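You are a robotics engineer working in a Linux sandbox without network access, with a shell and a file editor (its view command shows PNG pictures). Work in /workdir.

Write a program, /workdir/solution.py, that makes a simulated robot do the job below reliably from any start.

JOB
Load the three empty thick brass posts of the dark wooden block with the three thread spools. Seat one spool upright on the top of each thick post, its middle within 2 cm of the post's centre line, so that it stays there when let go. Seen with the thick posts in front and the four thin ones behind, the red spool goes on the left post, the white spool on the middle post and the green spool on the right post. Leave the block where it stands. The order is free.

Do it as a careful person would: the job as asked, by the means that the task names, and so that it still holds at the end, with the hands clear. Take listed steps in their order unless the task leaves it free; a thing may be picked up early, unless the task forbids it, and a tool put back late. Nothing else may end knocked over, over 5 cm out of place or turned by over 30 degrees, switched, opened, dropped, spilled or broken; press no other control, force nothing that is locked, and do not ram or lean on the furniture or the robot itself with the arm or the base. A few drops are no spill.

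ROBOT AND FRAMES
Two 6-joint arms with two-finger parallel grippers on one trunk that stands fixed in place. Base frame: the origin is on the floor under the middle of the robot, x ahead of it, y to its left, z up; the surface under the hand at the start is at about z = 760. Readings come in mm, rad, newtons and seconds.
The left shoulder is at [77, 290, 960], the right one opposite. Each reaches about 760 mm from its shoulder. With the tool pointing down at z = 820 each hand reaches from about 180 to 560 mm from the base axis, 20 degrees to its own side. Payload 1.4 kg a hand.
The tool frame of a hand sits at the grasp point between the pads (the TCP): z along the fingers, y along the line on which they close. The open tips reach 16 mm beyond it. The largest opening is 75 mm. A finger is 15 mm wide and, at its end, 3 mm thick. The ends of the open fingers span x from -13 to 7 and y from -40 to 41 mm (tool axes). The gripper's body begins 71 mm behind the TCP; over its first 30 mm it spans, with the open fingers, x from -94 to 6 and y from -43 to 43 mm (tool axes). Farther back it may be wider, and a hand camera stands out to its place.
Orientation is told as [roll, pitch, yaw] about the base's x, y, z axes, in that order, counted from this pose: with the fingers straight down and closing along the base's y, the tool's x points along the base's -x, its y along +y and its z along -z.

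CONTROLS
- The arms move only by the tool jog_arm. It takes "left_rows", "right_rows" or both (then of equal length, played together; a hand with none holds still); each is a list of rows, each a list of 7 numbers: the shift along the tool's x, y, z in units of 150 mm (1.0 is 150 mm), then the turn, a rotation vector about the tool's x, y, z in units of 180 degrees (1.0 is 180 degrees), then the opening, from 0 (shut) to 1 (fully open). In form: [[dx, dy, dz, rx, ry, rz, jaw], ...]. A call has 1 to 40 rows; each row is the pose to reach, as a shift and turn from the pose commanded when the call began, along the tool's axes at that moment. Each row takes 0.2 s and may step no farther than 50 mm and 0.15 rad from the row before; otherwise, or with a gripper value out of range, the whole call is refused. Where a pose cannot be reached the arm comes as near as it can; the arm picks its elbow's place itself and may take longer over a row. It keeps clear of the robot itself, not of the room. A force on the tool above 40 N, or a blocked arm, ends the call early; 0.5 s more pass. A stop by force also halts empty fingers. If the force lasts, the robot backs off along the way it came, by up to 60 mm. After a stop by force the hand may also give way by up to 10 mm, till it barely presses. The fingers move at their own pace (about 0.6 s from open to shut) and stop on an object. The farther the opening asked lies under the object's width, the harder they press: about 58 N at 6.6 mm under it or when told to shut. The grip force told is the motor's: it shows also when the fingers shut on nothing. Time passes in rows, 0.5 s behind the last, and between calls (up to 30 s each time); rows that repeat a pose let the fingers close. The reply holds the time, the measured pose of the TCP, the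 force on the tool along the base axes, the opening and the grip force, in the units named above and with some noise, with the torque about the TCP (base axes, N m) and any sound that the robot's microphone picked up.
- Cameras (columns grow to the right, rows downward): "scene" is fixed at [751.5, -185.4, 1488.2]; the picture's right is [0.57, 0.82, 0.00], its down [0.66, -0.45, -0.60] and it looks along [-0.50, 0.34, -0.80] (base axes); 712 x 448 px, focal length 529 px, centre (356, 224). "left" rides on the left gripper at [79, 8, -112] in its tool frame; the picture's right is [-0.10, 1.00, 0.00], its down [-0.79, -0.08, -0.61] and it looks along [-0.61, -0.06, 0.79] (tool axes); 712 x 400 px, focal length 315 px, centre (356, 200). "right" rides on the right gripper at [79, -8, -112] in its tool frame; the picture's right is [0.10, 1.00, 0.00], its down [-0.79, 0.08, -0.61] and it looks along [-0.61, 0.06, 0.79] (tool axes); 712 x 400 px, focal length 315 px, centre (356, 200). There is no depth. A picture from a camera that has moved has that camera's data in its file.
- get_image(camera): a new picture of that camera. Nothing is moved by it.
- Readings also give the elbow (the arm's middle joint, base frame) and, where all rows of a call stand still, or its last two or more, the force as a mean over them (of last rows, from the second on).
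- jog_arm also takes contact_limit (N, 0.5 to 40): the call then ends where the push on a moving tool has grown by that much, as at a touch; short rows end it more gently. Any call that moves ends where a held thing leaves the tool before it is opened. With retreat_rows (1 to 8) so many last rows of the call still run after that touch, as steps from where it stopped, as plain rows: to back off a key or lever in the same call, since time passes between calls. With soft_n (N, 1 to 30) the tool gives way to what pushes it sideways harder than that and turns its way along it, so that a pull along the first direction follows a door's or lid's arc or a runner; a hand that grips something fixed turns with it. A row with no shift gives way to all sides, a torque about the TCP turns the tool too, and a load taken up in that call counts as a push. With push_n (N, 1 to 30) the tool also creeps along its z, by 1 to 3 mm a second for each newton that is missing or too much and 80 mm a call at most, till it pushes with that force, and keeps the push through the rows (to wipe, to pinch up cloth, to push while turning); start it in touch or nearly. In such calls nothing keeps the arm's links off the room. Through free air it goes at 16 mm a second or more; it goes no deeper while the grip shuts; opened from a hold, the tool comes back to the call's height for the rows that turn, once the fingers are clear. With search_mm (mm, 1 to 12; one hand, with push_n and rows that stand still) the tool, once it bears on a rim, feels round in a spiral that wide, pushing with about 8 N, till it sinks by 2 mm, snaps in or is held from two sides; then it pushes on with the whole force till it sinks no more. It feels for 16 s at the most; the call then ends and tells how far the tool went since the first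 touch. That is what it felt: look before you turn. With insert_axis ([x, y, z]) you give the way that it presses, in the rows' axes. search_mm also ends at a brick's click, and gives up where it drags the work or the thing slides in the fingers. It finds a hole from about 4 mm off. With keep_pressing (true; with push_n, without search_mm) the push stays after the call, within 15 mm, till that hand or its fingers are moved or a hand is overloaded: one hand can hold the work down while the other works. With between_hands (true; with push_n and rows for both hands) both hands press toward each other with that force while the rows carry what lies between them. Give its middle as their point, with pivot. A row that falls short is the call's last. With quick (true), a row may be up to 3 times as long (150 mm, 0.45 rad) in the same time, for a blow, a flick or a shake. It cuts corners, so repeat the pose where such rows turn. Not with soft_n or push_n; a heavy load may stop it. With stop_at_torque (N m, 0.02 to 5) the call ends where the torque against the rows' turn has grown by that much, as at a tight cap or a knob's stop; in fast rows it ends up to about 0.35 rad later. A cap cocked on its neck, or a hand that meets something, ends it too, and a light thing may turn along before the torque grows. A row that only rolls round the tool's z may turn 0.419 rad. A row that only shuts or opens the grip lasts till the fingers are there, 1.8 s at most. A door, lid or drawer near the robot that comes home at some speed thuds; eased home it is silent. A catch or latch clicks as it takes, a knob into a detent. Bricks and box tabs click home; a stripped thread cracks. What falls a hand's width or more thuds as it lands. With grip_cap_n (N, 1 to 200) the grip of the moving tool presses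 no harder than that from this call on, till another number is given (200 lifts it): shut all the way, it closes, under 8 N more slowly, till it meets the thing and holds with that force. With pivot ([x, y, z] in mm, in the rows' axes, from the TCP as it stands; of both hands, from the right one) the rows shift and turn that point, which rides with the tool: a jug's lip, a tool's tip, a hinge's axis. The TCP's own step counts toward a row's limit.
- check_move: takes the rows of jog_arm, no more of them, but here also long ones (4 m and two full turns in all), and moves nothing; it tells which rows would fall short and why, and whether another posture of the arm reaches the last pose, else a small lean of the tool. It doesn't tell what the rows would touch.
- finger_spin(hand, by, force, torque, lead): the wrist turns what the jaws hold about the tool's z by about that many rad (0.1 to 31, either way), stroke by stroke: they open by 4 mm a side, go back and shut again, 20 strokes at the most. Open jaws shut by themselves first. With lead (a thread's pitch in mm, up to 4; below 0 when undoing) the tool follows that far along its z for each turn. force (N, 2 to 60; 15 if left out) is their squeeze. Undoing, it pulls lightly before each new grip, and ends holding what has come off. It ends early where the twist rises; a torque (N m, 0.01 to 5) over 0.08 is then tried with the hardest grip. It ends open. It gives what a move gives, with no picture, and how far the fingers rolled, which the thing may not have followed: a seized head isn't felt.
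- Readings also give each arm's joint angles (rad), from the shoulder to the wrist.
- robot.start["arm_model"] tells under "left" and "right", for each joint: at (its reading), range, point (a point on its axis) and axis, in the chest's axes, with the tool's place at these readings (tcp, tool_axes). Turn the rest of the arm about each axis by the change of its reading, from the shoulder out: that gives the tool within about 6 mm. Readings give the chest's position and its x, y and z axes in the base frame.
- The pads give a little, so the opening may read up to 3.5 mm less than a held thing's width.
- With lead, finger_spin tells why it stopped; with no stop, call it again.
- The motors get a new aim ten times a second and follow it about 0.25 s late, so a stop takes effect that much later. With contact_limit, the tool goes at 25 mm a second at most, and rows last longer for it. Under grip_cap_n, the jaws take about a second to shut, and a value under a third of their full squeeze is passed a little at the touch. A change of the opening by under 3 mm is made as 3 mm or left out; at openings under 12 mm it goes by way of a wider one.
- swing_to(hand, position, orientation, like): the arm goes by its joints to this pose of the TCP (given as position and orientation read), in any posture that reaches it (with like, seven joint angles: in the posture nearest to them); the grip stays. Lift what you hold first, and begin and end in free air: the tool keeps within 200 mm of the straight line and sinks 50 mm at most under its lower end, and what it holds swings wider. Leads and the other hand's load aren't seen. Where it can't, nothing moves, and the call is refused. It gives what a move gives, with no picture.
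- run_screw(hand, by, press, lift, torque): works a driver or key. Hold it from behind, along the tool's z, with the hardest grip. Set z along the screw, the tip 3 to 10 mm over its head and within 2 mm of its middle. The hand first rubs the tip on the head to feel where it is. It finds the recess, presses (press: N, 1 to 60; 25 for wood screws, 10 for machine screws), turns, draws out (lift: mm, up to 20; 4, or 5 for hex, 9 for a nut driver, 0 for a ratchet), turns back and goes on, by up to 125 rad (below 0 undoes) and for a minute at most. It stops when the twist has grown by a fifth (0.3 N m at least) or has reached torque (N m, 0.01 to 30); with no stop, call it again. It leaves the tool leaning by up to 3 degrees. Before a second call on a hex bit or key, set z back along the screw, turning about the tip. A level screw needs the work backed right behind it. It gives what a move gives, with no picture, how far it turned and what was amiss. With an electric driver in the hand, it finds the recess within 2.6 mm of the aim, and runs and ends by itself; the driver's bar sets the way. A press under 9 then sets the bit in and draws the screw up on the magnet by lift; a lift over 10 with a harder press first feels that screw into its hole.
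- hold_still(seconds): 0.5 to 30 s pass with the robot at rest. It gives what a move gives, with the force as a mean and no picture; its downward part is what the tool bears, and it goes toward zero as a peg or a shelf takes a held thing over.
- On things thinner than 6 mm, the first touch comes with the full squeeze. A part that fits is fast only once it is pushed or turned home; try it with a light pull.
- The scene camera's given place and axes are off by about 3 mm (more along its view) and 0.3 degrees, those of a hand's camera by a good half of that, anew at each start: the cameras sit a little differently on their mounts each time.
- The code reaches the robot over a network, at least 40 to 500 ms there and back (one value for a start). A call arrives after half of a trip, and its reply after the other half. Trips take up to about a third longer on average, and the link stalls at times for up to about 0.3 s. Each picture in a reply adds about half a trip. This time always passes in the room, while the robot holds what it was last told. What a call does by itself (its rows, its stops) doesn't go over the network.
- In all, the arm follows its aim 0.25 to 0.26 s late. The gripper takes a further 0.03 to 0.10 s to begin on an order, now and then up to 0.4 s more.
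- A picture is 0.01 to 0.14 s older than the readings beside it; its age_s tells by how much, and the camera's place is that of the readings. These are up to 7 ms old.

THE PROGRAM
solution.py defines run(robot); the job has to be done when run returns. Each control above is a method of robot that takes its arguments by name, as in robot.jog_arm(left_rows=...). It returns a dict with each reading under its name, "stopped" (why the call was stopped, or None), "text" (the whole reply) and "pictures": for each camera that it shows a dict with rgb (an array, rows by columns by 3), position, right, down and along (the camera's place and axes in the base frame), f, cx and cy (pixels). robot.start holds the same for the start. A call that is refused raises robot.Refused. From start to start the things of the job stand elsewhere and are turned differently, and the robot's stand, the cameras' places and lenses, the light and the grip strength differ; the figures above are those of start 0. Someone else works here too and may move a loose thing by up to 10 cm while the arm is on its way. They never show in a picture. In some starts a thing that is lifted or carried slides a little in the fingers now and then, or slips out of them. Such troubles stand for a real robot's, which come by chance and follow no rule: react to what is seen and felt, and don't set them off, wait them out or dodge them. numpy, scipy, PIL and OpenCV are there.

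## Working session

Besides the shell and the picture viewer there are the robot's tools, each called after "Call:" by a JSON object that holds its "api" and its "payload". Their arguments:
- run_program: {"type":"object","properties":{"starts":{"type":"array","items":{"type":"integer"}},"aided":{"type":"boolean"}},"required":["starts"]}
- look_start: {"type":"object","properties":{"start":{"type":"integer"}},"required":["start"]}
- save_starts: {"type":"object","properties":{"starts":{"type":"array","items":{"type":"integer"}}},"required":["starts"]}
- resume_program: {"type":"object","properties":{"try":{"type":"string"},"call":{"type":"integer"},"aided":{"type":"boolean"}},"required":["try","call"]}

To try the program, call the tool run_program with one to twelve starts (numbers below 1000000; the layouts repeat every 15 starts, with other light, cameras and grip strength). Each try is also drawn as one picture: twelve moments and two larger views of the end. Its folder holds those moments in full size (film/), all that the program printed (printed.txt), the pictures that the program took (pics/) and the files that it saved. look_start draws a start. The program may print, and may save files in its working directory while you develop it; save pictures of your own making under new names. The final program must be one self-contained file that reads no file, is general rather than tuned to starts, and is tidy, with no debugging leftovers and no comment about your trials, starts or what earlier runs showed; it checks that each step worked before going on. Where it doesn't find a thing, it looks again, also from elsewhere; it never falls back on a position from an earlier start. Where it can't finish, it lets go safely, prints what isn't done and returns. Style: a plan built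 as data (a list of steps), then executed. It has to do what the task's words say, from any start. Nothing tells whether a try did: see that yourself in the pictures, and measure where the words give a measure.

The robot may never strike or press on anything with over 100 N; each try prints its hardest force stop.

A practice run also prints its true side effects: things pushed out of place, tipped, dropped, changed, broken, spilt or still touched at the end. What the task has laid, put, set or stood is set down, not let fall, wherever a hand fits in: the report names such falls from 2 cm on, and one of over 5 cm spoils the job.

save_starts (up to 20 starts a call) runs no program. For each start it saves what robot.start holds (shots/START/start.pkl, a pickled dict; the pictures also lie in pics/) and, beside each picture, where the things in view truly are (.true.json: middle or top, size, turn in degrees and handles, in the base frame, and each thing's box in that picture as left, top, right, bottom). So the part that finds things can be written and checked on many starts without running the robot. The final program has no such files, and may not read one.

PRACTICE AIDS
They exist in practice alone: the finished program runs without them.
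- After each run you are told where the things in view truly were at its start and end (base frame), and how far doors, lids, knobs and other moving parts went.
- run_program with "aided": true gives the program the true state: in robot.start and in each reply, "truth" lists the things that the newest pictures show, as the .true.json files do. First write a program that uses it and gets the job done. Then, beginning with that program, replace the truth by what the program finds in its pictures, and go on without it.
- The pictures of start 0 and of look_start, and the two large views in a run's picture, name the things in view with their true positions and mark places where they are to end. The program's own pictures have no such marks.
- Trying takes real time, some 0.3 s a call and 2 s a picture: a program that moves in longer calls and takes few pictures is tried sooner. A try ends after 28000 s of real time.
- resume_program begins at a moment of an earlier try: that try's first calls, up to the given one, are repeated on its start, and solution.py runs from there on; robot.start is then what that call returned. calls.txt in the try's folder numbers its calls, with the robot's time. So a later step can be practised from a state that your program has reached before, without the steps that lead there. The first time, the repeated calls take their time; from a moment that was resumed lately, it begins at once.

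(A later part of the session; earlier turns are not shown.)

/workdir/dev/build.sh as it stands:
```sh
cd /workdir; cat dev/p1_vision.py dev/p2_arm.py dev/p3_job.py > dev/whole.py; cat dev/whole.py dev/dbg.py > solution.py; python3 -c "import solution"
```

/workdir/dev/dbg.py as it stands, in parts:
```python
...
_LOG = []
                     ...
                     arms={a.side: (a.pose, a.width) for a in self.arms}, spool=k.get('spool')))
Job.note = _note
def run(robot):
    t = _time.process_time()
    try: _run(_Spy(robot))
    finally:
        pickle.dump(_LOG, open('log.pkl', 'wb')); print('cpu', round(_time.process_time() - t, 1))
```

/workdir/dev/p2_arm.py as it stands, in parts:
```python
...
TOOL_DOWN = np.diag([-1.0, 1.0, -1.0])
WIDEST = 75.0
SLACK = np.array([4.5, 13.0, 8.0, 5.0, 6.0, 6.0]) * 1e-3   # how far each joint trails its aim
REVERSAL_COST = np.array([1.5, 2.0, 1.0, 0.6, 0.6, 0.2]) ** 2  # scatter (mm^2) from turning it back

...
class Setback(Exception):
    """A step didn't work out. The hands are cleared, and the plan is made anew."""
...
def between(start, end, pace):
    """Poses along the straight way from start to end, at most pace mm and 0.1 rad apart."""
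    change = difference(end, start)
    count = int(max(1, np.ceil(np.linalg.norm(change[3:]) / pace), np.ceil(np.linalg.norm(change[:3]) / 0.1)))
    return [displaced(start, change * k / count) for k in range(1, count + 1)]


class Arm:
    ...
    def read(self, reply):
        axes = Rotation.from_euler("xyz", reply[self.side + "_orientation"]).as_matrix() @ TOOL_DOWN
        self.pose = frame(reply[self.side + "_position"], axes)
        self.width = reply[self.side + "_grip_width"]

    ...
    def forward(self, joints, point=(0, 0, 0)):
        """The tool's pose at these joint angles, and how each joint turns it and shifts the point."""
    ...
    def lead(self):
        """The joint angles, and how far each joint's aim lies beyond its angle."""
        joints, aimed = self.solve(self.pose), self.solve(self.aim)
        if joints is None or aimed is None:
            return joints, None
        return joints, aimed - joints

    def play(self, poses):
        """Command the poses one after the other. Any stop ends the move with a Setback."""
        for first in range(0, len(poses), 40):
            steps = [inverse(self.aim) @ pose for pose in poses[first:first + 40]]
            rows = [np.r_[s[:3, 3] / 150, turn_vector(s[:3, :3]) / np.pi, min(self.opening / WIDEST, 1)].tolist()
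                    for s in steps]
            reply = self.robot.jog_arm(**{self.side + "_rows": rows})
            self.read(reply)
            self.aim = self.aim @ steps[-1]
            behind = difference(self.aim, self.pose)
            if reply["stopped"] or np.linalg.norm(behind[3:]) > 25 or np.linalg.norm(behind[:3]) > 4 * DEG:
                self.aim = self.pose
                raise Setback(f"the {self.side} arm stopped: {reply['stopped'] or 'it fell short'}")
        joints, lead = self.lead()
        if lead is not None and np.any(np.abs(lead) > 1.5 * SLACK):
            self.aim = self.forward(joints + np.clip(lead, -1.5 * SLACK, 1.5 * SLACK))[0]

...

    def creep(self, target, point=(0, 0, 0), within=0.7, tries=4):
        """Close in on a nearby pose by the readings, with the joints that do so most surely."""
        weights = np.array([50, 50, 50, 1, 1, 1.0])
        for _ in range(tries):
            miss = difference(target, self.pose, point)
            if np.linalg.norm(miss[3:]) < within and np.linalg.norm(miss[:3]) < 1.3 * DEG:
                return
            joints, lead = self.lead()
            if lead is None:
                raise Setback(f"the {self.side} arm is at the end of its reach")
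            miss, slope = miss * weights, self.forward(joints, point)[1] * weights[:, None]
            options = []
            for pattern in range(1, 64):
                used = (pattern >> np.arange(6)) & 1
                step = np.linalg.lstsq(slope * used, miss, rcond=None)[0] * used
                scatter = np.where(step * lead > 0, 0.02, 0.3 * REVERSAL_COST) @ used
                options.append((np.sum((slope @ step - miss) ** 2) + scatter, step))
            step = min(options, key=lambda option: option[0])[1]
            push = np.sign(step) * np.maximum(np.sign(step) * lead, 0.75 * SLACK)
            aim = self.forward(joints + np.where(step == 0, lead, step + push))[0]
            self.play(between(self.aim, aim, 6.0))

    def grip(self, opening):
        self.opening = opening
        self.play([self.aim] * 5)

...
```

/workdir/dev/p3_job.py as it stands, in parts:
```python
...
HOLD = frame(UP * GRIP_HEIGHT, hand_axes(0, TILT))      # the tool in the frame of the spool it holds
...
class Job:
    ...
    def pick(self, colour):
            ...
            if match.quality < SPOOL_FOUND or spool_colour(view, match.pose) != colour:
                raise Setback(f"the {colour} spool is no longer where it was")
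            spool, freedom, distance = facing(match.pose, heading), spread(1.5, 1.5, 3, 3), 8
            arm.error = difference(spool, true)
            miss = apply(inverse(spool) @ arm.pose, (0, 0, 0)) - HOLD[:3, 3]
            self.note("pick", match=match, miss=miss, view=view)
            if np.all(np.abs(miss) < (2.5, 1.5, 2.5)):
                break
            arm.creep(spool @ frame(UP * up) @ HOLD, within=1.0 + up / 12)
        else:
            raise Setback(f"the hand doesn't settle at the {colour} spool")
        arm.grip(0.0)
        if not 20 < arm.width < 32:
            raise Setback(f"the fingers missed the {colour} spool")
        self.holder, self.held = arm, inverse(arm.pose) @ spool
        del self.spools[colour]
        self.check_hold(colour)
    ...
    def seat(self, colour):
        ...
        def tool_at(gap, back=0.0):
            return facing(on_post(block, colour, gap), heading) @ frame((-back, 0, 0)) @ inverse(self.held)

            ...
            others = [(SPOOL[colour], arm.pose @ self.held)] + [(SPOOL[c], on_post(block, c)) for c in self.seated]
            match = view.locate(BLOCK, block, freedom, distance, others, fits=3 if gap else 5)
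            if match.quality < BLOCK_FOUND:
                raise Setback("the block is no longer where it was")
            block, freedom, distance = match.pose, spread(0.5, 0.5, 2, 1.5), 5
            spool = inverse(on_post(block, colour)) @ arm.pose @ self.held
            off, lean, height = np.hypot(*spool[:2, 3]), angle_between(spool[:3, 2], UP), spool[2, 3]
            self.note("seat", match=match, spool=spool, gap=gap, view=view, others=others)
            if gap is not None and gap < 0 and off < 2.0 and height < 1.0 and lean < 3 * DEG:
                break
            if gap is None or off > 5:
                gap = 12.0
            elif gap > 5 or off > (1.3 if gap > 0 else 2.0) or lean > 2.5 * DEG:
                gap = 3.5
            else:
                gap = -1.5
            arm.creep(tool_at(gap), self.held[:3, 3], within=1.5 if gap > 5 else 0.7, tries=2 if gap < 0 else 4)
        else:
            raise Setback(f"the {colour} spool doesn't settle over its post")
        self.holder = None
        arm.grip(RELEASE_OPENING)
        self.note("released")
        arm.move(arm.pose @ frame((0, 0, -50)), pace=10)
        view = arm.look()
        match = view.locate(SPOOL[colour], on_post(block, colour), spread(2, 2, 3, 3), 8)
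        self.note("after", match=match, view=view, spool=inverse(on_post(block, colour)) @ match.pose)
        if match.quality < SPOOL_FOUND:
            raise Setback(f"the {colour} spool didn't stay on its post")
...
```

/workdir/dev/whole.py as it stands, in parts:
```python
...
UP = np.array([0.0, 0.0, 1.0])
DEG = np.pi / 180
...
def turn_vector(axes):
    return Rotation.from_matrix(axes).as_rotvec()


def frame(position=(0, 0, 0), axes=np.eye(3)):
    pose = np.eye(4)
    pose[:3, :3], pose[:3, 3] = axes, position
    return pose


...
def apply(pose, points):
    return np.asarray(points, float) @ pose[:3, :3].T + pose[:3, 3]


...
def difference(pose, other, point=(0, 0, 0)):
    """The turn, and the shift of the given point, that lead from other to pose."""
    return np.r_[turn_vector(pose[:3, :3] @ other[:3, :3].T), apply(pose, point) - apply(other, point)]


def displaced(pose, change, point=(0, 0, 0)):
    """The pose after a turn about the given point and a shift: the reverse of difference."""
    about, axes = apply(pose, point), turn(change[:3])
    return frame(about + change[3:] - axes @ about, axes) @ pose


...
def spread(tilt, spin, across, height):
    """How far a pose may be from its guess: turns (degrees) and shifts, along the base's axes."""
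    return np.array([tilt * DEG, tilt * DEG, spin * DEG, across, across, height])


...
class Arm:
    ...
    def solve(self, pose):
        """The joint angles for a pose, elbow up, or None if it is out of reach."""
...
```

Call:
{"api": "run_program", "payload": {"starts": [0], "aided": true}}

```text
start 0: the program ran to its end; ended at 163 s after 122 calls; force stops 0; side effects: thread spool is still touched; picture: runs/007_start0/film.png
truly, at the start (base frame, mm): thread spool middle [436.0, 167.0, 781.0], turned 50.0 degrees; stick pin stand middle [533.0, 17.0, 780.0], turned -85.0 degrees; thread spool middle [434.0, 58.0, 781.0], turned 52.0 degrees; thread spool middle [428.0, -6.0, 781.0], turned -31.0 degrees; rubber stamp middle [545.0, 125.0, 774.0], turned -84.0 degrees; rubber stamp middle [549.0, 173.0, 774.0], turned -98.0 degrees; rubber stamp middle [545.0, 221.0, 774.0], turned -87.0 degrees; glass bead middle [563.0, -102.0, 768.0], turned -90.0 degrees; glass bead middle [564.0, -120.0, 770.0], turned 11.0 degrees; glass bead middle [562.0, -133.0, 768.0], turned -90.0 degrees; glass bead middle [573.0, -110.0, 770.0], turned 69.0 degrees; bead dish middle [575.0, -125.0, 770.0], turned -90.0 degrees; glass bead middle [581.0, -98.0, 768.0], turned -90.0 degrees; glass bead middle [577.0, -152.0, 770.0], turned -55.0 degrees; glass bead middle [581.0, -139.0, 768.0], turned -90.0 degrees; glass bead middle [584.0, -117.0, 768.0], turned -90.0 degrees
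truly, at the end (base frame, mm): thread spool middle [519.0, 55.0, 819.0], turned 53.0 degrees; stick pin stand middle [533.0, 17.0, 780.0], turned -85.0 degrees; thread spool middle [524.0, 15.0, 817.0], turned 74.0 degrees; thread spool middle [428.0, -6.0, 781.0], turned -31.0 degrees; rubber stamp middle [545.0, 125.0, 774.0], turned -84.0 degrees; pin clutch middle [593.0, -4.0, 763.0], turned -90.0 degrees; pin clutch middle [589.0, -21.0, 763.0], turned -87.0 degrees; flower charm middle [637.0, 52.0, 766.0], turned -61.0 degrees; rubber stamp middle [549.0, 173.0, 774.0], turned -98.0 degrees; pin clutch middle [590.0, -42.0, 763.0], turned -81.0 degrees; leaf charm middle [644.0, 82.0, 765.0], turned -151.0 degrees; charm dish middle [655.0, 62.0, 770.0], turned -90.0 degrees; heart charm middle [665.0, 44.0, 765.0], turned 29.0 degrees; stick pin blank middle [635.0, -4.0, 763.0], turned -90.0 degrees; stick pin blank middle [631.0, -18.0, 763.0], turned -87.0 degrees; star charm middle [673.0, 72.0, 765.0], turned 119.0 degrees
truly, parts that move: spray bottle trigger turns from 0 (shut) to 20 (open) degrees: -0 at the start, -0 to -0 on the way, -0 at the end; tassel chain turns from 0 (shut) to 75 (open) degrees: 0 at the start, 0 to 0 on the way, 0 at the end; tassel chain turns from 0 (shut) to 75 (open) degrees: 0 at the start, 0 to 0 on the way, 0 at the end; tassel chain turns from 0 (shut) to 75 (open) degrees: 0 at the start, 0 to 0 on the way, 0 at the end; tassel chain turns from 0 (shut) to 75 (open) degrees: 0 at the start, 0 to 0 on the way, 0 at the end; tassel chain turns from 0 (shut) to 75 (open) degrees: 0 at the start, 0 to 0 on the way, 0 at the end; tassel chain turns from 0 (shut) to 75 (open) degrees: 0 at the start, 0 to 0 on the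 way, 0 at the end; tassel chain turns from 0 (shut) to 75 (open) degrees: 0 at the start, 0 to 0 on the way, 0 at the end
0.4]t0
 71 t104.5 hold q0.69 left w25.2 mid [-0.2 -0.9 -0.6] lean [ 0.2 -0.4]
 71 t104.5 seat q0.51 gap 12.0 foot [-1.   1.8 10. ] lean [ 0.5 -0.9] TRUE[-1.4  0.2  8.6]t1 TRUE[ 1.9 -1.2 -0.4]t0
 76 t110.3 hold q0.73 left w25.2 mid [-0.7  1.   0.7] lean [ 0.6 -0.5]
 76 t110.3 seat q0.49 gap 3.5 foot [-0.9 -0.6  3.6] lean [ 0.5 -0.5] TRUE[-0.6 -2.8  3.6]t0 TRUE[ 1.9 -1.2 -0.4]t0
 79 t113.6 hold q0.71 left w25.2 mid [-0.7  0.1 -0.3] lean [ 0.2 -0.5]
 79 t113.6 seat q0.52 gap -1.5 foot [ 3.2 -2.1  1.5] lean [-0.6  0.5] TRUE[ 2.4 -3.1  0.6]t2 TRUE[ 1.9 -1.2 -0.4]t0
 84 t119.4 hold q0.70 left w25.2 mid [-0.5  0.2 -0.8] lean [ 0.5 -0.5]
 84 t119.4 seat q0.52 gap 3.5 foot [-0.1  0.1  3.8] lean [ 1.  -0.3] TRUE[-0.5 -0.8  2.6]t0 TRUE[ 1.9 -1.2 -0.4]t0
 87 t122.7 hold q0.73 left w25.2 mid [-0.7 -0.1 -0.5] lean [ 0.2 -0.5]
 87 t122.7 seat q0.52 gap -1.5 foot [ 3.6 -2.2  1.7] lean [-0.4  0.8] TRUE[ 3.4 -3.2  0.6]t2 TRUE[ 1.9 -1.2 -0.4]t0
 92 t128.3 hold q0.75 left w25.2 mid [-0.4  0.  -0.1] lean [ 0.3 -0.5]
 92 t128.3 seat q0.50 gap 3.5 foot [-0.9  0.7  3.3] lean [ 1.4 -0.2] TRUE[-0.5 -0.8  1.6]t0 TRUE[ 1.9 -1.2 -0.4]t0
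 95 t131.6 hold q0.73 left w25.2 mid [-1.2  0.5 -0.6] lean [ 0.3 -0.5]
 95 t131.6 seat q0.53 gap -1.5 foot [ 3.2 -2.   1.7] lean [-0.   0.7] TRUE[ 2.4 -3.1  0.6]t1 TRUE[ 1.9 -1.2 -0.4]t0
100 t137.1 hold q0.71 left w25.2 mid [-0.6  0.4 -0.8] lean [ 0.3 -0.5]
100 t137.1 seat q0.49 gap 3.5 foot [0.6 1.6 2.1] lean [ 1.1 -0.8] TRUE[0.6 0.1 0.6]t1 TRUE[ 1.9 -1.2 -0.4]t0
105 t142.9 hold q0.73 left w25.2 mid [-1.2  0.1 -0.6] lean [ 0.3 -0.4]
105 t142.9 seat q0.48 gap 3.5 foot [-2.2  0.8  2.6] lean [0.4 0.1] TRUE[-2.4 -0.7  0.6]t1 TRUE[ 1.9 -1.2 -0.4]t0
108 t146.1 hold q0.72 left w25.2 mid [-0.4 -0.2 -0.2] lean [ 0.5 -0.5]
108 t146.1 seat q0.48 gap 3.5 foot [ 0.6 -0.9  3. ] lean [-0.4 -0.1] TRUE[-0.5 -1.8  1.6]t2 TRUE[ 1.9 -1.2 -0.4]t0
111 t149.3 hold q0.73 left w25.2 mid [-0.5 -0.2 -0.7] lean [ 0.2 -0.6]
111 t149.3 seat q0.46 gap -1.5 foot [ 1.3 -1.3  1.9] lean [-1.4  0.6] TRUE[ 0.4 -2.9  0.6]t3 TRUE[ 1.9 -1.2 -0.4]t0
114 t152.7 hold q0.73 left w25.2 mid [-0.6  0.2 -0.4] lean [ 0.4 -0.5]
114 t152.7 seat q0.47 gap -1.5 foot [ 2.1 -0.8  1.3] lean [-0.6 -0.4] TRUE[ 1.4 -2.   0.6]t2 TRUE[ 1.9 -1.2 -0.4]t0
119 t158.1 hold q0.73 left w25.2 mid [-0.6 -0.  -0.3] lean [ 0.2 -0.5]
119 t158.1 seat q0.49 gap 3.5 foot [-2.7 -0.6  2.6] lean [ 1.2 -0.7] TRUE[-2.6 -2.7  0.6]t0 TRUE[ 1.9 -1.2 -0.4]t0
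SETBACK the red spool doesn't settle over its post
seated {'white'}
cpu 13.5
```

```bash
cd /workdir && cut -c1-170 runs/007_start0/printed.txt | head -60; ls runs/007_start0 runs/007_start0/pics | head -80
```

```text
  5 t 12.8 pick q0.91 miss [-30.9   6.7  58.7]
  8 t 17.3 pick q0.86 miss [ 2.1  1.8 23.4]
 11 t 21.1 pick q0.79 miss [0.2 1.5 0.3]
 13 t 24.2 hold q0.77 left w25.5 mid [-0.1  0.6 -0.4] lean [-0.5  0. ]
 15 t 26.7 hold q0.62 left w25.2 mid [0.4 1.3 0.4] lean [-0.2 -0.4]
 17 t 30.1 hold q0.66 left w25.5 mid [-0.3  0.7  0.2] lean [-0.8 -0.5]
 17 t 30.1 seat q0.65 gap None foot [-17.1  10.9  27.8] lean [-0.6  1.7] TRUE[-17.2  10.5  27.6]t1
 20 t 34.3 hold q0.69 left w25.2 mid [-0.2  0.5  0.4] lean [-0.8 -0.4]
 20 t 34.3 seat q0.61 gap 12.0 foot [ 0.7 -0.2 12.5] lean [0.1 0.1] TRUE[ 0.9 -1.1 11.6]t1
 25 t 40.0 hold q0.73 left w25.2 mid [-0.5  1.  -0.6] lean [-0.3 -0.3]
 25 t 40.0 seat q0.66 gap 3.5 foot [0.  0.9 2.2] lean [ 1.2 -0.9] TRUE[ 1.  -0.1  1.6]t3
 28 t 43.2 hold q0.66 left w25.2 mid [-0.6  0.9 -0.3] lean [-0.5 -0.4]
 28 t 43.2 seat q0.66 gap -1.5 foot [ 2.5 -1.5  0.7] lean [ 0.1 -0.1] TRUE[ 2.8 -2.3  0.6]t2
 33 t 48.9 hold q0.68 left w25.2 mid [-0.6  1.  -0.7] lean [ 0.1 -0.3]
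 33 t 48.9 seat q0.66 gap 3.5 foot [-3.   1.4  1. ] lean [ 0.9 -0.5] TRUE[-2.   0.1  0.6]t2
 38 t 54.2 hold q0.71 left w25.2 mid [-0.7  0.8 -0.4] lean [-0.3 -0.5]
 38 t 54.2 seat q0.66 gap 3.5 foot [-0.9 -0.1  3.1] lean [-0.8  0.1] TRUE[-1.1 -0.9  2.6]t1
 41 t 57.9 hold q0.68 left w25.2 mid [-0.7  0.7  0.1] lean [-0.6 -0.5]
 41 t 57.9 seat q0.65 gap -1.5 foot [ 1.5 -1.2  0.7] lean [-1.  0.] TRUE[ 1.8 -2.2  0.6]t1
 42 t 61.2 released
 44 t 63.4 after q0.80 gap None foot [ 2.7 -0.9  2.1] lean [-0.5  0.5] TRUE[ 1.9 -1.2 -0.4]t0
 48 t 73.2 pick q0.82 miss [-28.4  -5.2  62.4]
 51 t 78.1 pick q0.79 miss [ 0.1  1.3 22.5]
 56 t 84.4 pick q0.77 miss [ 2.  -2.  -0.7]
 60 t 88.6 pick q0.77 miss [ 0.5 -0.1  0.4]
 62 t 91.7 hold q0.74 left w25.2 mid [-0.7  0.1 -0.5] lean [-0.  -0.6]
 64 t 94.3 hold q0.73 left w25.2 mid [-0.5  0.2 -0.4] lean [ 0.  -0.5]
 66 t 97.4 hold q0.74 left w25.2 mid [-0.4  0.1 -0.1] lean [ 0.  -0.5]
 66 t 97.4 seat q0.54 gap None foot [-6.2 21.5 31.7] lean [ 0.5 -0.1] TRUE[-7.6 20.9 30.6]t0 TRUE[ 1.9 -1.2 -0.4]t0
 71 t104.5 hold q0.69 left w25.2 mid [-0.2 -0.9 -0.6] lean [ 0.2 -0.4]
 71 t104.5 seat q0.51 gap 12.0 foot [-1.   1.8 10. ] lean [ 0.5 -0.9] TRUE[-1.4  0.2  8.6]t1 TRUE[ 1.9 -1.2 -0.4]t0
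 76 t110.3 hold q0.73 left w25.2 mid [-0.7  1.   0.7] lean [ 0.6 -0.5]
 76 t110.3 seat q0.49 gap 3.5 foot [-0.9 -0.6  3.6] lean [ 0.5 -0.5] TRUE[-0.6 -2.8  3.6]t0 TRUE[ 1.9 -1.2 -0.4]t0
 79 t113.6 hold q0.71 left w25.2 mid [-0.7  0.1 -0.3] lean [ 0.2 -0.5]
 79 t113.6 seat q0.52 gap -1.5 foot [ 3.2 -2.1  1.5] lean [-0.6  0.5] TRUE[ 2.4 -3.1  0.6]t2 TRUE[ 1.9 -1.2 -0.4]t0
 84 t119.4 hold q0.70 left w25.2 mid [-0.5  0.2 -0.8] lean [ 0.5 -0.5]
 84 t119.4 seat q0.52 gap 3.5 foot [-0.1  0.1  3.8] lean [ 1.  -0.3] TRUE[-0.5 -0.8  2.6]t0 TRUE[ 1.9 -1.2 -0.4]t0
 87 t122.7 hold q0.73 left w25.2 mid [-0.7 -0.1 -0.5] lean [ 0.2 -0.5]
 87 t122.7 seat q0.52 gap -1.5 foot [ 3.6 -2.2  1.7] lean [-0.4  0.8] TRUE[ 3.4 -3.2  0.6]t2 TRUE[ 1.9 -1.2 -0.4]t0
 92 t128.3 hold q0.75 left w25.2 mid [-0.4  0.  -0.1] lean [ 0.3 -0.5]
 92 t128.3 seat q0.50 gap 3.5 foot [-0.9  0.7  3.3] lean [ 1.4 -0.2] TRUE[-0.5 -0.8  1.6]t0 TRUE[ 1.9 -1.2 -0.4]t0
 95 t131.6 hold q0.73 left w25.2 mid [-1.2  0.5 -0.6] lean [ 0.3 -0.5]
 95 t131.6 seat q0.53 gap -1.5 foot [ 3.2 -2.   1.7] lean [-0.   0.7] TRUE[ 2.4 -3.1  0.6]t1 TRUE[ 1.9 -1.2 -0.4]t0
100 t137.1 hold q0.71 left w25.2 mid [-0.6  0.4 -0.8] lean [ 0.3 -0.5]
100 t137.1 seat q0.49 gap 3.5 foot [0.6 1.6 2.1] lean [ 1.1 -0.8] TRUE[0.6 0.1 0.6]t1 TRUE[ 1.9 -1.2 -0.4]t0
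105 t142.9 hold q0.73 left w25.2 mid [-1.2  0.1 -0.6] lean [ 0.3 -0.4]
105 t142.9 seat q0.48 gap 3.5 foot [-2.2  0.8  2.6] lean [0.4 0.1] TRUE[-2.4 -0.7  0.6]t1 TRUE[ 1.9 -1.2 -0.4]t0
108 t146.1 hold q0.72 left w25.2 mid [-0.4 -0.2 -0.2] lean [ 0.5 -0.5]
108 t146.1 seat q0.48 gap 3.5 foot [ 0.6 -0.9  3. ] lean [-0.4 -0.1] TRUE[-0.5 -1.8  1.6]t2 TRUE[ 1.9 -1.2 -0.4]t0
111 t149.3 hold q0.73 left w25.2 mid [-0.5 -0.2 -0.7] lean [ 0.2 -0.6]
111 t149.3 seat q0.46 gap -1.5 foot [ 1.3 -1.3  1.9] lean [-1.4  0.6] TRUE[ 0.4 -2.9  0.6]t3 TRUE[ 1.9 -1.2 -0.4]t0
114 t152.7 hold q0.73 left w25.2 mid [-0.6  0.2 -0.4] lean [ 0.4 -0.5]
114 t152.7 seat q0.47 gap -1.5 foot [ 2.1 -0.8  1.3] lean [-0.6 -0.4] TRUE[ 1.4 -2.   0.6]t2 TRUE[ 1.9 -1.2 -0.4]t0
119 t158.1 hold q0.73 left w25.2 mid [-0.6 -0.  -0.3] lean [ 0.2 -0.5]
119 t158.1 seat q0.49 gap 3.5 foot [-2.7 -0.6  2.6] lean [ 1.2 -0.7] TRUE[-2.6 -2.7  0.6]t0 TRUE[ 1.9 -1.2 -0.4]t0
SETBACK the red spool doesn't settle over its post
seated {'white'}
cpu 13.5
runs/007_start0:
calls.txt
film
film.png
log.pkl
pics
printed.txt
solution.py

runs/007_start0/pics:
000_left.json
000_left.png
000_right.json
000_right.png
000_scene.json
000_scene.png
003_scene.json
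003_scene.png
006_left.json
006_left.png
009_left.json
009_left.png
013_left.json
013_left.png
015_left.json
015_left.png
018_left.json
018_left.png
020_left.json
020_left.png
024_left.json
024_left.png
030_left.json
030_left.png
033_left.json
033_left.png
039_left.json
039_left.png
045_left.json
045_left.png
049_left.json
049_left.png
053_left.json
053_left.png
055_scene.json
055_scene.png
057_left.json
057_left.png
061_left.json
061_left.png
067_left.json
067_left.png
072_left.json
072_left.png
075_left.json
075_left.png
077_left.json
077_left.png
080_left.json
080_left.png
086_left.json
086_left.png
092_left.json
092_left.png
095_left.json
095_left.png
101_left.json
101_left.png
105_left.json
105_left.png
110_left.json
110_left.png
114_left.json
114_left.png
119_left.json
119_left.png
125_left.json
125_left.png
129_left.json
129_left.png
```

View /workdir/runs/007_start0/film.png

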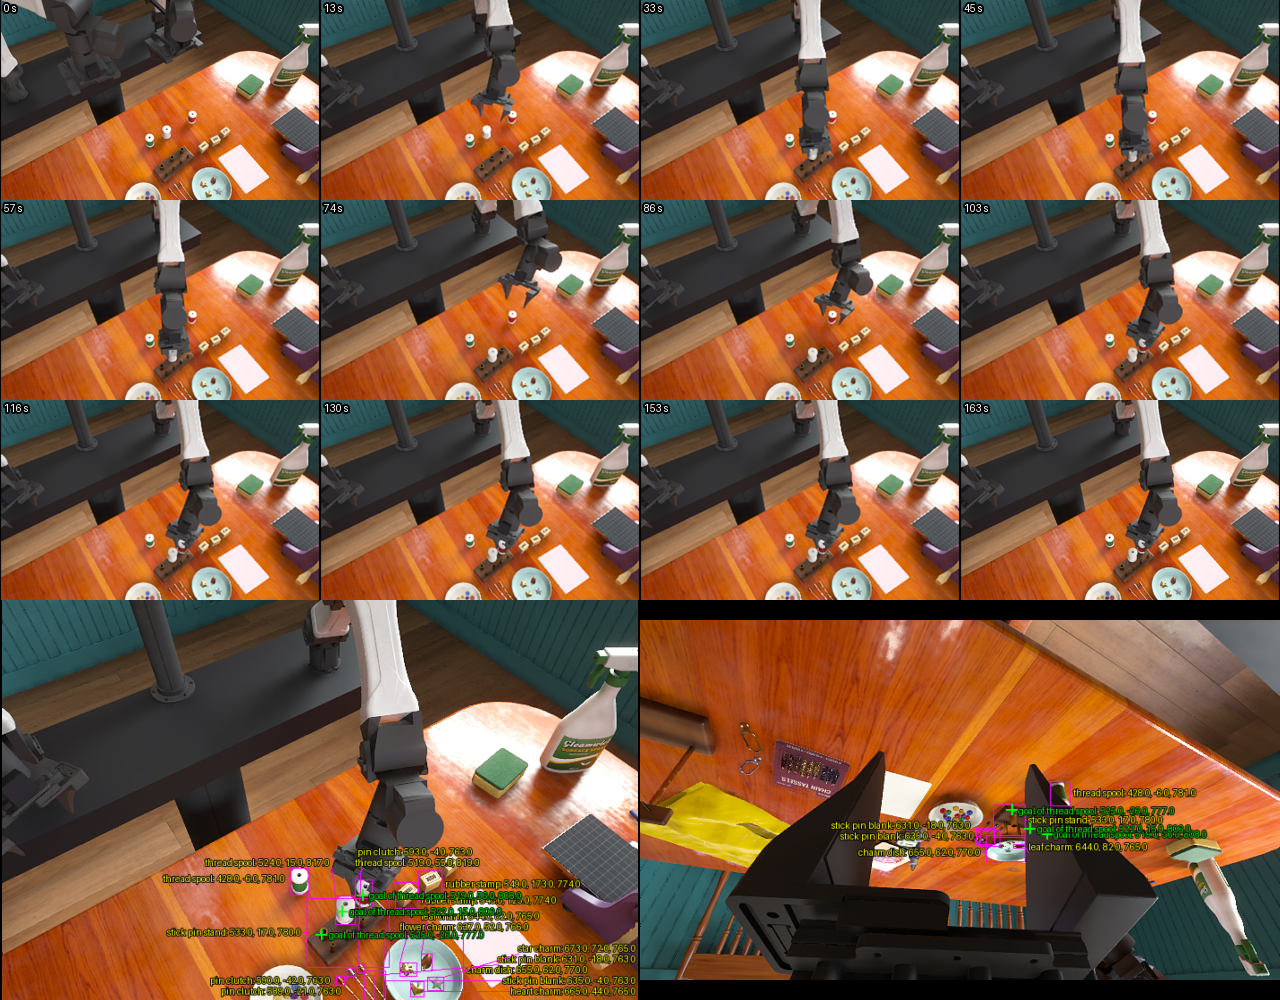

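```bash
cd /workdir && cat > dev/an1.py <<'EOF'
import sys,pickle,numpy as np
sys.path.insert(0,'dev')
from whole import *
np.set_printoptions(precision=1,suppress=True,linewidth=200)
L=pickle.load(open(sys.argv[1]+'/log.pkl','rb'))
st=pickle.load(open('shots/%s/start.pkl'%sys.argv[1].split('start')[1].split('_')[0],'rb'))
class R: start=st
arms={s:Arm(R,s) for s in ('left','right')}
prev=None
for e in L:
    if e['tag']=='seat':
        side=min(e['arms'],key=lambda s:e['arms'][s][1])
        P=e['arms'][side][0]; B=e['pose']
        j=arms[side].solve(P)
        print(e['n'],'tcp',P[:3,3],'block',apply(B,(-11,0,36)),'rot',np.degrees(turn_vector(B[:3,:3])),'foot',e['spool'][:3,3],'dj mrad',(j-prev)*1e3 if prev is not None else '')
        prev=j
EOF
python3 dev/an1.py runs/007_start0; sed -n 28,48p runs/007_start0/calls.txt | cut -c1-260
```

```text
17 tcp [503.6  18.6 855.3] block [524.2   9.9 801.2] rot [ 0.6 -2.5  4.8] foot [-17.1  10.9  27.8] dj mrad 
20 tcp [522.7   8.9 840. ] block [523.6  10.1 800.9] rot [ 0.7 -2.5  4.8] foot [ 0.7 -0.2 12.5] dj mrad [   1.1  119.6 -154.    60.    16.    -4.8]
25 tcp [522.2   8.5 830.3] block [522.9   9.5 800.4] rot [ 0.7 -2.4  4.8] foot [0.  0.9 2.2] dj mrad [  2.3  27.2 -15.9   7.9   3.9  -0.1]
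28 tcp [524.3   6.3 828.4] block [522.6   9.1 800.3] rot [ 0.7 -2.5  4.8] foot [ 2.5 -1.5  0.7] dj mrad [  1.   -0.4  18.  -38.7  -0.7   0.3]
33 tcp [519.4   8.7 830. ] block [523.2   9.4 801.3] rot [ 0.7 -2.5  4.8] foot [-3.   1.4  1. ] dj mrad [  1.2 -19.8  26.6  -1.8  -0.1   0.3]
38 tcp [521.2   8.1 831.5] block [523.6   9.7 801. ] rot [ 0.8 -2.6  5. ] foot [-0.9 -0.1  3.1] dj mrad [  1.6 -10.9  24.5 -37.5   7.2  -4.1]
41 tcp [523.5   7.7 828.2] block [523.2  10.2 800.5] rot [ 0.8 -2.5  5. ] foot [ 1.5 -1.2  0.7] dj mrad [ -0.3  16.9 -18.6   7.    5.7   3.9]
66 tcp [509.9  71.5 856.1] block [524.8   9.9 797.2] rot [ 0.5 -2.9  5.5] foot [-6.2 21.5 31.7] dj mrad [-185.2 -126.3   70.3  198.9 -454.5 -695.3]
71 tcp [518.8  51.8 835.5] block [524.6   8.9 797.6] rot [ 0.5 -2.9  5.5] foot [-1.   1.8 10. ] dj mrad [ 35.9  90.1 -70.2 -26.3  30.1  31.1]
76 tcp [519.5  50.2 828.3] block [526.2  10.6 798.1] rot [ 0.6 -3.1  5.4] foot [-0.9 -0.6  3.6] dj mrad [ -1.3   9.8  18.5 -38.7 -10.3   4.9]
79 tcp [522.9  50.  826.3] block [525.3  10.6 797.2] rot [ 0.3 -3.2  5.6] foot [ 3.2 -2.1  1.5] dj mrad [ -4.1  -0.7  19.4 -41.   -6.6  -4.7]
84 tcp [520.1  51.6 828.9] block [525.6  10.6 797.2] rot [ 0.3 -3.3  5.6] foot [-0.1  0.1  3.8] dj mrad [ -1.6   2.  -24.2  47.8  -3.    1.4]
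87 tcp [523.1  49.6 826.6] block [525.  10. 797.] rot [ 0.3 -3.4  5.6] foot [ 3.6 -2.2  1.7] dj mrad [  0.2  -3.   26.8 -52.6  -3.8  -5. ]
92 tcp [519.3  52.2 827.7] block [525.3  10.4 797.1] rot [ 0.3 -3.5  5.5] foot [-0.9  0.7  3.3] dj mrad [ -1.3   5.4 -27.8  57.3   1.    1.8]
95 tcp [522.7  49.2 826.6] block [525.2  10.1 796.9] rot [ 0.3 -3.5  5.5] foot [ 3.2 -2.   1.7] dj mrad [  2.3  -5.6  28.2 -57.9   0.6   7.2]
100 tcp [519.4  50.6 827.4] block [524.2   8.4 797.3] rot [ 0.3 -3.4  5.5] foot [0.6 1.6 2.1] dj mrad [  4.5   6.9 -30.   56.2  12.7  -5.1]
105 tcp [517.1  49.1 828.2] block [524.6   8.  797.9] rot [ 0.3 -3.4  5.5] foot [-2.2  0.8  2.6] dj mrad [  3.5 -20.9  42.5 -44.6  -0.6  11.9]
108 tcp [519.3  48.7 828.7] block [524.3   8.3 798.3] rot [ 0.3 -3.5  5.5] foot [ 0.6 -0.9  3. ] dj mrad [  0.6  -0.9   3.1 -12.8   4.3  -5.1]
111 tcp [519.8  48.5 827.7] block [524.6   8.1 797.9] rot [ 0.2 -3.6  5.6] foot [ 1.3 -1.3  1.9] dj mrad [  0.6  -9.8  30.  -41.2   2.9   4.1]
114 tcp [520.1  48.8 826.3] block [523.9   8.6 797.5] rot [ 0.2 -3.5  5.5] foot [ 2.1 -0.8  1.3] dj mrad [  0.4  15.4 -30.   35.1   2.9  -4.1]
119 tcp [517.9  50.  827.2] block [525.5  10.  797.4] rot [ 0.1 -3.5  5.5] foot [-2.7 -0.6  2.6] dj mrad [ -4.5  12.2 -36.4  56.8 -14.3  -4.8]
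28 43.7 s get_image
29 45.4 s jog_arm
30 46.5 s jog_arm
31 47.7 s jog_arm
32 48.9 s jog_arm
33 49.3 s get_image
34 50.8 s jog_arm
35 52.0 s jog_arm
36 53.1 s jog_arm
37 54.2 s jog_arm
38 54.7 s get_image
39 56.7 s jog_arm
40 57.9 s jog_arm
41 58.4 s get_image
42 61.2 s jog_arm
43 63.4 s jog_arm
44 63.9 s get_image
45 68.1 s jog_arm
46 68.6 s get_image
47 73.2 s jog_arm
48 73.7 s get_image
```

```bash
cd /workdir && python3 - <<'EOF'
import re
p=open('dev/p2_arm.py').read()
a=p.index('    def creep('); b=p.index('    def grip(')
p=p[:a]+'''    def step_joints(self, step):
        """Turn some joints by a little, taking up their slack first, and leave the others' aims alone."""
        joints, lead = self.lead()
        push = np.sign(step) * np.maximum(np.sign(step) * lead, 0.75 * SLACK)
        self.play(between(self.aim, self.forward(joints + np.where(step == 0, lead, step + push))[0], 6.0))

    def creep(self, target, tolerance, point=(0, 0, 0)):
        """Close in on a nearby pose by the readings, with the joints that do so most surely."""
        weights = tolerance[3] / tolerance
        for _ in range(4):
            miss = difference(target, self.pose, point)
            if np.all(np.abs(miss) < tolerance):
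                return
            joints, lead = self.lead()
            miss, slope = miss * weights, self.forward(joints, point)[1] * weights[:, None]
            options = []
            for pattern in range(1, 64):
                used = (pattern >> np.arange(6)) & 1
                step = np.linalg.solve((slope * used).T @ (slope * used) + 100 * np.eye(6), (slope * used).T @ miss)
                scatter = np.where(step * lead > 0, 0.02, 0.3 * REVERSAL_COST) @ used
                options.append((np.sum((slope @ step - miss) ** 2) + scatter, step))
            self.step_joints(min(options, key=lambda option: option[0])[1])

    def shoulder_step(self, rise):
        """The step of the shoulder alone that raises the tool by this much."""
        step = np.eye(6)[SHOULDER]
        return step * rise / (self.forward(self.lead()[0])[1] @ step)[5]

    def above(self, pose, height):
        """The pose from which the tool sinks by this height into the given one."""
        axis = self.forward(self.lead()[0])[1] @ self.shoulder_step(height)
        return displaced(pose, axis)

    def sink(self, depth):
        """Lower the tool with the shoulder alone, so that it doesn't skid when it meets something."""
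        self.step_joints(self.shoulder_step(-depth))

'''+p[b:]
p=p.replace('''        if joints is None or aimed is None:
            return joints, None
        return joints, aimed - joints''','''        if joints is None or aimed is None:
            raise Setback(f"the {self.side} arm is at the end of its reach")
        return joints, aimed - joints''')
p=p.replace('''        if lead is not None and np.any(''','''        if np.any(''')
p=p.replace('WIDEST = 75.0\n','WIDEST = 75.0\nSHOULDER = 1\n')
open('dev/p2_arm.py','w').write(p)
p=open('dev/p3_job.py').read()
p=p.replace("arm.creep(spool @ frame(UP * up) @ HOLD, within=1.0 + up / 12)","arm.creep(spool @ frame(UP * up) @ HOLD, spread(2, 3, 2, 4) if up else spread(1.5, 3, 0.9, 1.5))")
a=p.index('            if gap is not None and gap < 0 and off'); b=p.index('        else:\n            raise Setback(f"the {colour} spool doesn\'t settle over')
p=p[:a]+'''            if gap == 0 and off < 2.0 and height < 2.5 and lean < 4 * DEG:
                break
            miss = difference(arm.above(tool_at(0), height), arm.pose, self.held[:3, 3])
            if gap is not None and height < 8 and np.hypot(*miss[3:5]) < 1.2 and lean < 3 * DEG:
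                gap = 0
                arm.sink(height + 1.0)
                continue
            if gap == 0:
                arm.sink(-4)
            gap = 12.0 if gap is None or off > 5 else 5.0
            arm.creep(arm.above(tool_at(0), gap), spread(2, 4, 1.5, 3) if gap > 5 else spread(1.8, 4, 0.6, 1.8), self.held[:3, 3])
'''+p[b:]
open('dev/p3_job.py','w').write(p)
d=open('dev/dbg.py').read()
d=d.replace("Job.note = _note","""Job.note = _note
_play = Arm.play
def _lplay(s, poses):
    a0, j0 = s.solve(s.aim), s.solve(s.pose)
    try: _play(s, poses)
    finally: _LOG.append(dict(tag='play', n=s.robot.n, side=s.side, a0=a0, j0=j0, a1=s.solve(poses[-1]), j1=s.solve(s.pose), rows=len(poses), width=s.width))
Arm.play = _lplay""")
open('dev/dbg.py','w').write(d)
EOF
sh dev/build.sh
```

```text
(no output)
```

Call:
{"api": "run_program", "payload": {"starts": [0,3], "aided": true}}

```text
start 0: the program ran to its end; ended at 108 s after 68 calls; force stops 0; side effects: none; picture: runs/008_start0/film.png
truly, at the start (base frame, mm): thread spool middle [436.0, 167.0, 781.0], turned 50.0 degrees; stick pin stand middle [533.0, 17.0, 780.0], turned -85.0 degrees; thread spool middle [434.0, 58.0, 781.0], turned 52.0 degrees; thread spool middle [428.0, -6.0, 781.0], turned -31.0 degrees; rubber stamp middle [545.0, 125.0, 774.0], turned -84.0 degrees; rubber stamp middle [549.0, 173.0, 774.0], turned -98.0 degrees; rubber stamp middle [545.0, 221.0, 774.0], turned -87.0 degrees; glass bead middle [563.0, -102.0, 768.0], turned -90.0 degrees; glass bead middle [564.0, -120.0, 770.0], turned 11.0 degrees; glass bead middle [562.0, -133.0, 768.0], turned -90.0 degrees; glass bead middle [573.0, -110.0, 770.0], turned 69.0 degrees; bead dish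 middle [575.0, -125.0, 770.0], turned -90.0 degrees; glass bead middle [581.0, -98.0, 768.0], turned -90.0 degrees; glass bead middle [577.0, -152.0, 770.0], turned -55.0 degrees; glass bead middle [581.0, -139.0, 768.0], turned -90.0 degrees; glass bead middle [584.0, -117.0, 768.0], turned -90.0 degrees
truly, at the end (base frame, mm): thread spool middle [519.0, 56.0, 817.0], turned 48.0 degrees; stick pin stand middle [533.0, 17.0, 780.0], turned -85.0 degrees; thread spool middle [522.0, 16.0, 817.0], turned 74.0 degrees; thread spool middle [428.0, -6.0, 781.0], turned -31.0 degrees; glass bead middle [563.0, -102.0, 768.0], turned -90.0 degrees; glass bead middle [564.0, -120.0, 770.0], turned 11.0 degrees; glass bead middle [573.0, -110.0, 770.0], turned 69.0 degrees; glass bead middle [562.0, -133.0, 768.0], turned -90.0 degrees; glass bead middle [581.0, -98.0, 768.0], turned -90.0 degrees; pin clutch middle [590.0, -42.0, 763.0], turned -81.0 degrees; pin clutch middle [589.0, -21.0, 763.0], turned -87.0 degrees; bead dish middle [575.0, -125.0, 770.0], turned -90.0 degrees; pin clutch middle [593.0, -4.0, 763.0], turned -90.0 degrees; glass bead middle [592.0, -104.0, 768.0], turned -90.0 degrees; glass bead middle [597.0, -116.0, 770.0], turned -82.0 degrees; rubber stamp middle [545.0, 125.0, 774.0], turned -84.0 degrees
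truly, parts that move: spray bottle trigger turns from 0 (shut) to 20 (open) degrees: -0 at the start, -0 to -0 on the way, -0 at the end; tassel chain turns from 0 (shut) to 75 (open) degrees: 0 at the start, 0 to 0 on the way, 0 at the end; tassel chain turns from 0 (shut) to 75 (open) degrees: 0 at the start, 0 to 0 on the way, 0 at the end; tassel chain turns from 0 (shut) to 75 (open) degrees: 0 at the start, 0 to 0 on the way, 0 at the end; tassel chain turns from 0 (shut) to 75 (open) degrees: 0 at the start, 0 to 0 on the way, 0 at the end; tassel chain turns from 0 (shut) to 75 (open) degrees: 0 at the start, 0 to 0 on the way, 0 at the end; tassel chain turns from 0 (shut) to 75 (open) degrees: 0 at the start, 0 to 0 on the way, 0 at the end; tassel chain turns from 0 (shut) to 75 (open) degrees: 0 at the start, 0 to 0 on the way, 0 at the end
7]
 14 t 25.2 hold q0.76 left w25.2 mid [0.1 0.4 0.4] lean [-0.9 -0.2]
 16 t 27.6 hold q0.59 left w25.2 mid [0.1 0.5 0.2] lean [ 0.1 -0.3]
 18 t 30.9 hold q0.68 left w25.2 mid [-0.2  0.8  0.4] lean [-0.8 -0.4]
 18 t 30.9 seat q0.64 gap None foot [-15.5  11.9  29.2] lean [-1.1  1.6] TRUE[-16.1  11.4  28.6]t1
 21 t 35.1 hold q0.58 left w25.2 mid [0.  0.6 0.4] lean [-0.6 -0.4]
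 21 t 35.1 seat q0.62 gap 12.0 foot [ 4.2 -1.8 12.7] lean [-1.4  1. ] TRUE[ 3.8 -2.4 12.6]t0
 24 t 38.4 hold q0.67 left w25.2 mid [0.  0.9 0.6] lean [-0.6 -0.5]
 24 t 38.4 seat q0.67 gap 5.0 foot [ 1.8 -0.4  4.8] lean [-0.5  0.4] TRUE[ 1.9 -1.2  4.6]t1
 26 t 40.6 hold q0.67 left w25.2 mid [-0.3  0.8  0.5] lean [-0.8 -0.6]
 26 t 40.6 seat q0.63 gap 0 foot [0.6 0.3 0.8] lean [-0.2  0.2] TRUE[ 1.  -0.1  0.6]t1
 27 t 43.6 released
 29 t 45.8 after q0.80 gap None foot [2.2 1.2 2. ] lean [-0.3  0.4] TRUE[-0.  -0.  -0.4]t0
 33 t 55.4 pick q0.83 miss [-27.8  -5.   61.2]
 36 t 59.9 pick q0.80 miss [-2.   0.2 21.5]
 40 t 64.8 pick q0.79 miss [ 0.9  0.6 -0.7]
 42 t 67.7 hold q0.75 left w25.2 mid [-0.9 -0.3  0.9] lean [-1.2 -0.1]
 44 t 70.2 hold q0.73 left w25.2 mid [-0.8 -0.   1. ] lean [-1.1  0. ]
 46 t 73.2 hold q0.74 left w25.2 mid [-0.3  0.1  1.9] lean [-1.9 -0.1]
 46 t 73.2 seat q0.55 gap None foot [-5.5 22.3 31. ] lean [0.6 0.6] TRUE[-6.7 19.8 28.6]t0 TRUE[-0.  -0.  -0.4]t0
 48 t 76.3 hold q0.73 left w25.2 mid [-0.5 -0.   1.4] lean [-1.9  0. ]
 48 t 76.3 seat q0.58 gap 12.0 foot [ 3.3 -2.1 11.4] lean [-1.1  1. ] TRUE[ 2.3 -4.1  9.6]t2 TRUE[-0.  -0.  -0.4]t0
 51 t 79.7 hold q0.68 left w25.2 mid [ 0.2 -0.1  1. ] lean [-1.4 -0.1]
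 51 t 79.7 seat q0.58 gap 5.0 foot [ 2.  -0.7  3.6] lean [ 0.1 -0.1] TRUE[ 1.4 -3.   1.6]t1 TRUE[-0.  -0.  -0.4]t0
 53 t 81.8 hold q0.70 left w25.2 mid [ 0.1 -0.3  0.9] lean [-1.6  0. ]
 53 t 81.8 seat q0.60 gap 0 foot [ 2.6 -1.3  1.8] lean [0.2 0.1] TRUE[ 2.4 -3.1  0.6]t1 TRUE[-0.  -0.  -0.4]t0
 59 t 89.1 hold q0.68 left w25.2 mid [ 0.  -0.3  0.4] lean [-1.4  0.1]
 59 t 89.1 seat q0.58 gap 5.0 foot [ 1.  -0.1  3.8] lean [-0.5 -0.3] TRUE[ 0.5 -1.9  1.6]t2 TRUE[-0.  -0.  -0.4]t0
 61 t 91.6 hold q0.69 left w25.2 mid [0.  0.1 0.9] lean [-1.6  0. ]
 61 t 91.6 seat q0.59 gap 0 foot [-0.   0.3  2.1] lean [-0.4 -0.3] TRUE[-0.5 -1.8  0.6]t2 TRUE[-0.  -0.  -0.4]t0
 62 t 94.8 released
 64 t 97.0 after q0.74 gap None foot [3.3 3.2 1.9] lean [ 1.1 -0.3] TRUE[ 0.5 -1.9 -0.4]t0 TRUE[-0.  -0.  -0.4]t0
SETBACK the green spool is no longer where it was
seated {'white', 'red'}
cpu 11.9

start 3: the program ran to its end; ended at 22 s after 14 calls; force stops 0; side effects: thread spool is still touched; picture: runs/008_start3/film.png
truly, at the start (base frame, mm): thread spool middle [359.0, 121.0, 781.0], turned -54.0 degrees; stick pin stand middle [452.0, -38.0, 780.0], turned -90.0 degrees; thread spool middle [363.0, 63.0, 781.0], turned 35.0 degrees; thread spool middle [358.0, -69.0, 781.0], turned -37.0 degrees; glass bead middle [462.0, -183.0, 768.0], turned -90.0 degrees; glass bead middle [464.0, -170.0, 770.0], turned 11.0 degrees; glass bead middle [463.0, -152.0, 768.0], turned -90.0 degrees; glass bead middle [473.0, -160.0, 770.0], turned 69.0 degrees; glass bead middle [477.0, -202.0, 770.0], turned -55.0 degrees; bead dish middle [475.0, -175.0, 770.0], turned -90.0 degrees; glass bead middle [481.0, -189.0, 768.0], turned -90.0 degrees; glass bead middle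 [484.0, -167.0, 768.0], turned -90.0 degrees; glass bead middle [481.0, -148.0, 768.0], turned -90.0 degrees; glass bead middle [494.0, -189.0, 770.0], turned 38.0 degrees; glass bead middle [492.0, -154.0, 768.0], turned -90.0 degrees; glass bead middle [497.0, -166.0, 770.0], turned -82.0 degrees
truly, at the end (base frame, mm): thread spool middle [359.0, 121.0, 781.0], turned -54.0 degrees; stick pin stand middle [452.0, -38.0, 780.0], turned -90.0 degrees; thread spool middle [364.0, 62.0, 782.0], turned 35.0 degrees; thread spool middle [358.0, -69.0, 781.0], turned -37.0 degrees; rubber stamp middle [445.0, 75.0, 774.0], turned -84.0 degrees; rubber stamp middle [449.0, 123.0, 774.0], turned -98.0 degrees; rubber stamp middle [445.0, 171.0, 774.0], turned -87.0 degrees; pin clutch middle [493.0, -54.0, 763.0], turned -90.0 degrees; flower charm middle [537.0, 2.0, 766.0], turned -61.0 degrees; leaf charm middle [544.0, 32.0, 765.0], turned -151.0 degrees; pin clutch middle [489.0, -71.0, 763.0], turned -87.0 degrees; charm dish middle [555.0, 12.0, 770.0], turned -90.0 degrees; pin clutch middle [490.0, -92.0, 763.0], turned -81.0 degrees; star charm middle [573.0, 22.0, 765.0], turned 119.0 degrees; card blank middle [565.0, 140.0, 760.0], turned -94.0 degrees; stick pin blank middle [535.0, -54.0, 763.0], turned -90.0 degrees
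truly, parts that move: tassel chain turns from 0 (shut) to 75 (open) degrees: 0 at the start, 0 to 0 on the way, 0 at the end; tassel chain turns from 0 (shut) to 75 (open) degrees: 0 at the start, 0 to 0 on the way, 0 at the end; tassel chain turns from 0 (shut) to 75 (open) degrees: 0 at the start, 0 to 0 on the way, 0 at the end; tassel chain turns from 0 (shut) to 75 (open) degrees: 0 at the start, 0 to 0 on the way, 0 at the end
  5 t 12.3 pick q0.76 miss [-28.3  -7.3  55.5]
  8 t 15.6 pick q0.73 miss [ 0.4  0.1 24. ]
 12 t 19.2 pick q0.60 miss [ 0.9 -1.4  0.7]
 14 t 21.9 hold q0.49 right w25.5 mid [-1.6  0.  -0.7] lean [-1.7  0. ]
SETBACK the white spool is not to be seen in the hand
seated set()
cpu 5.2
```

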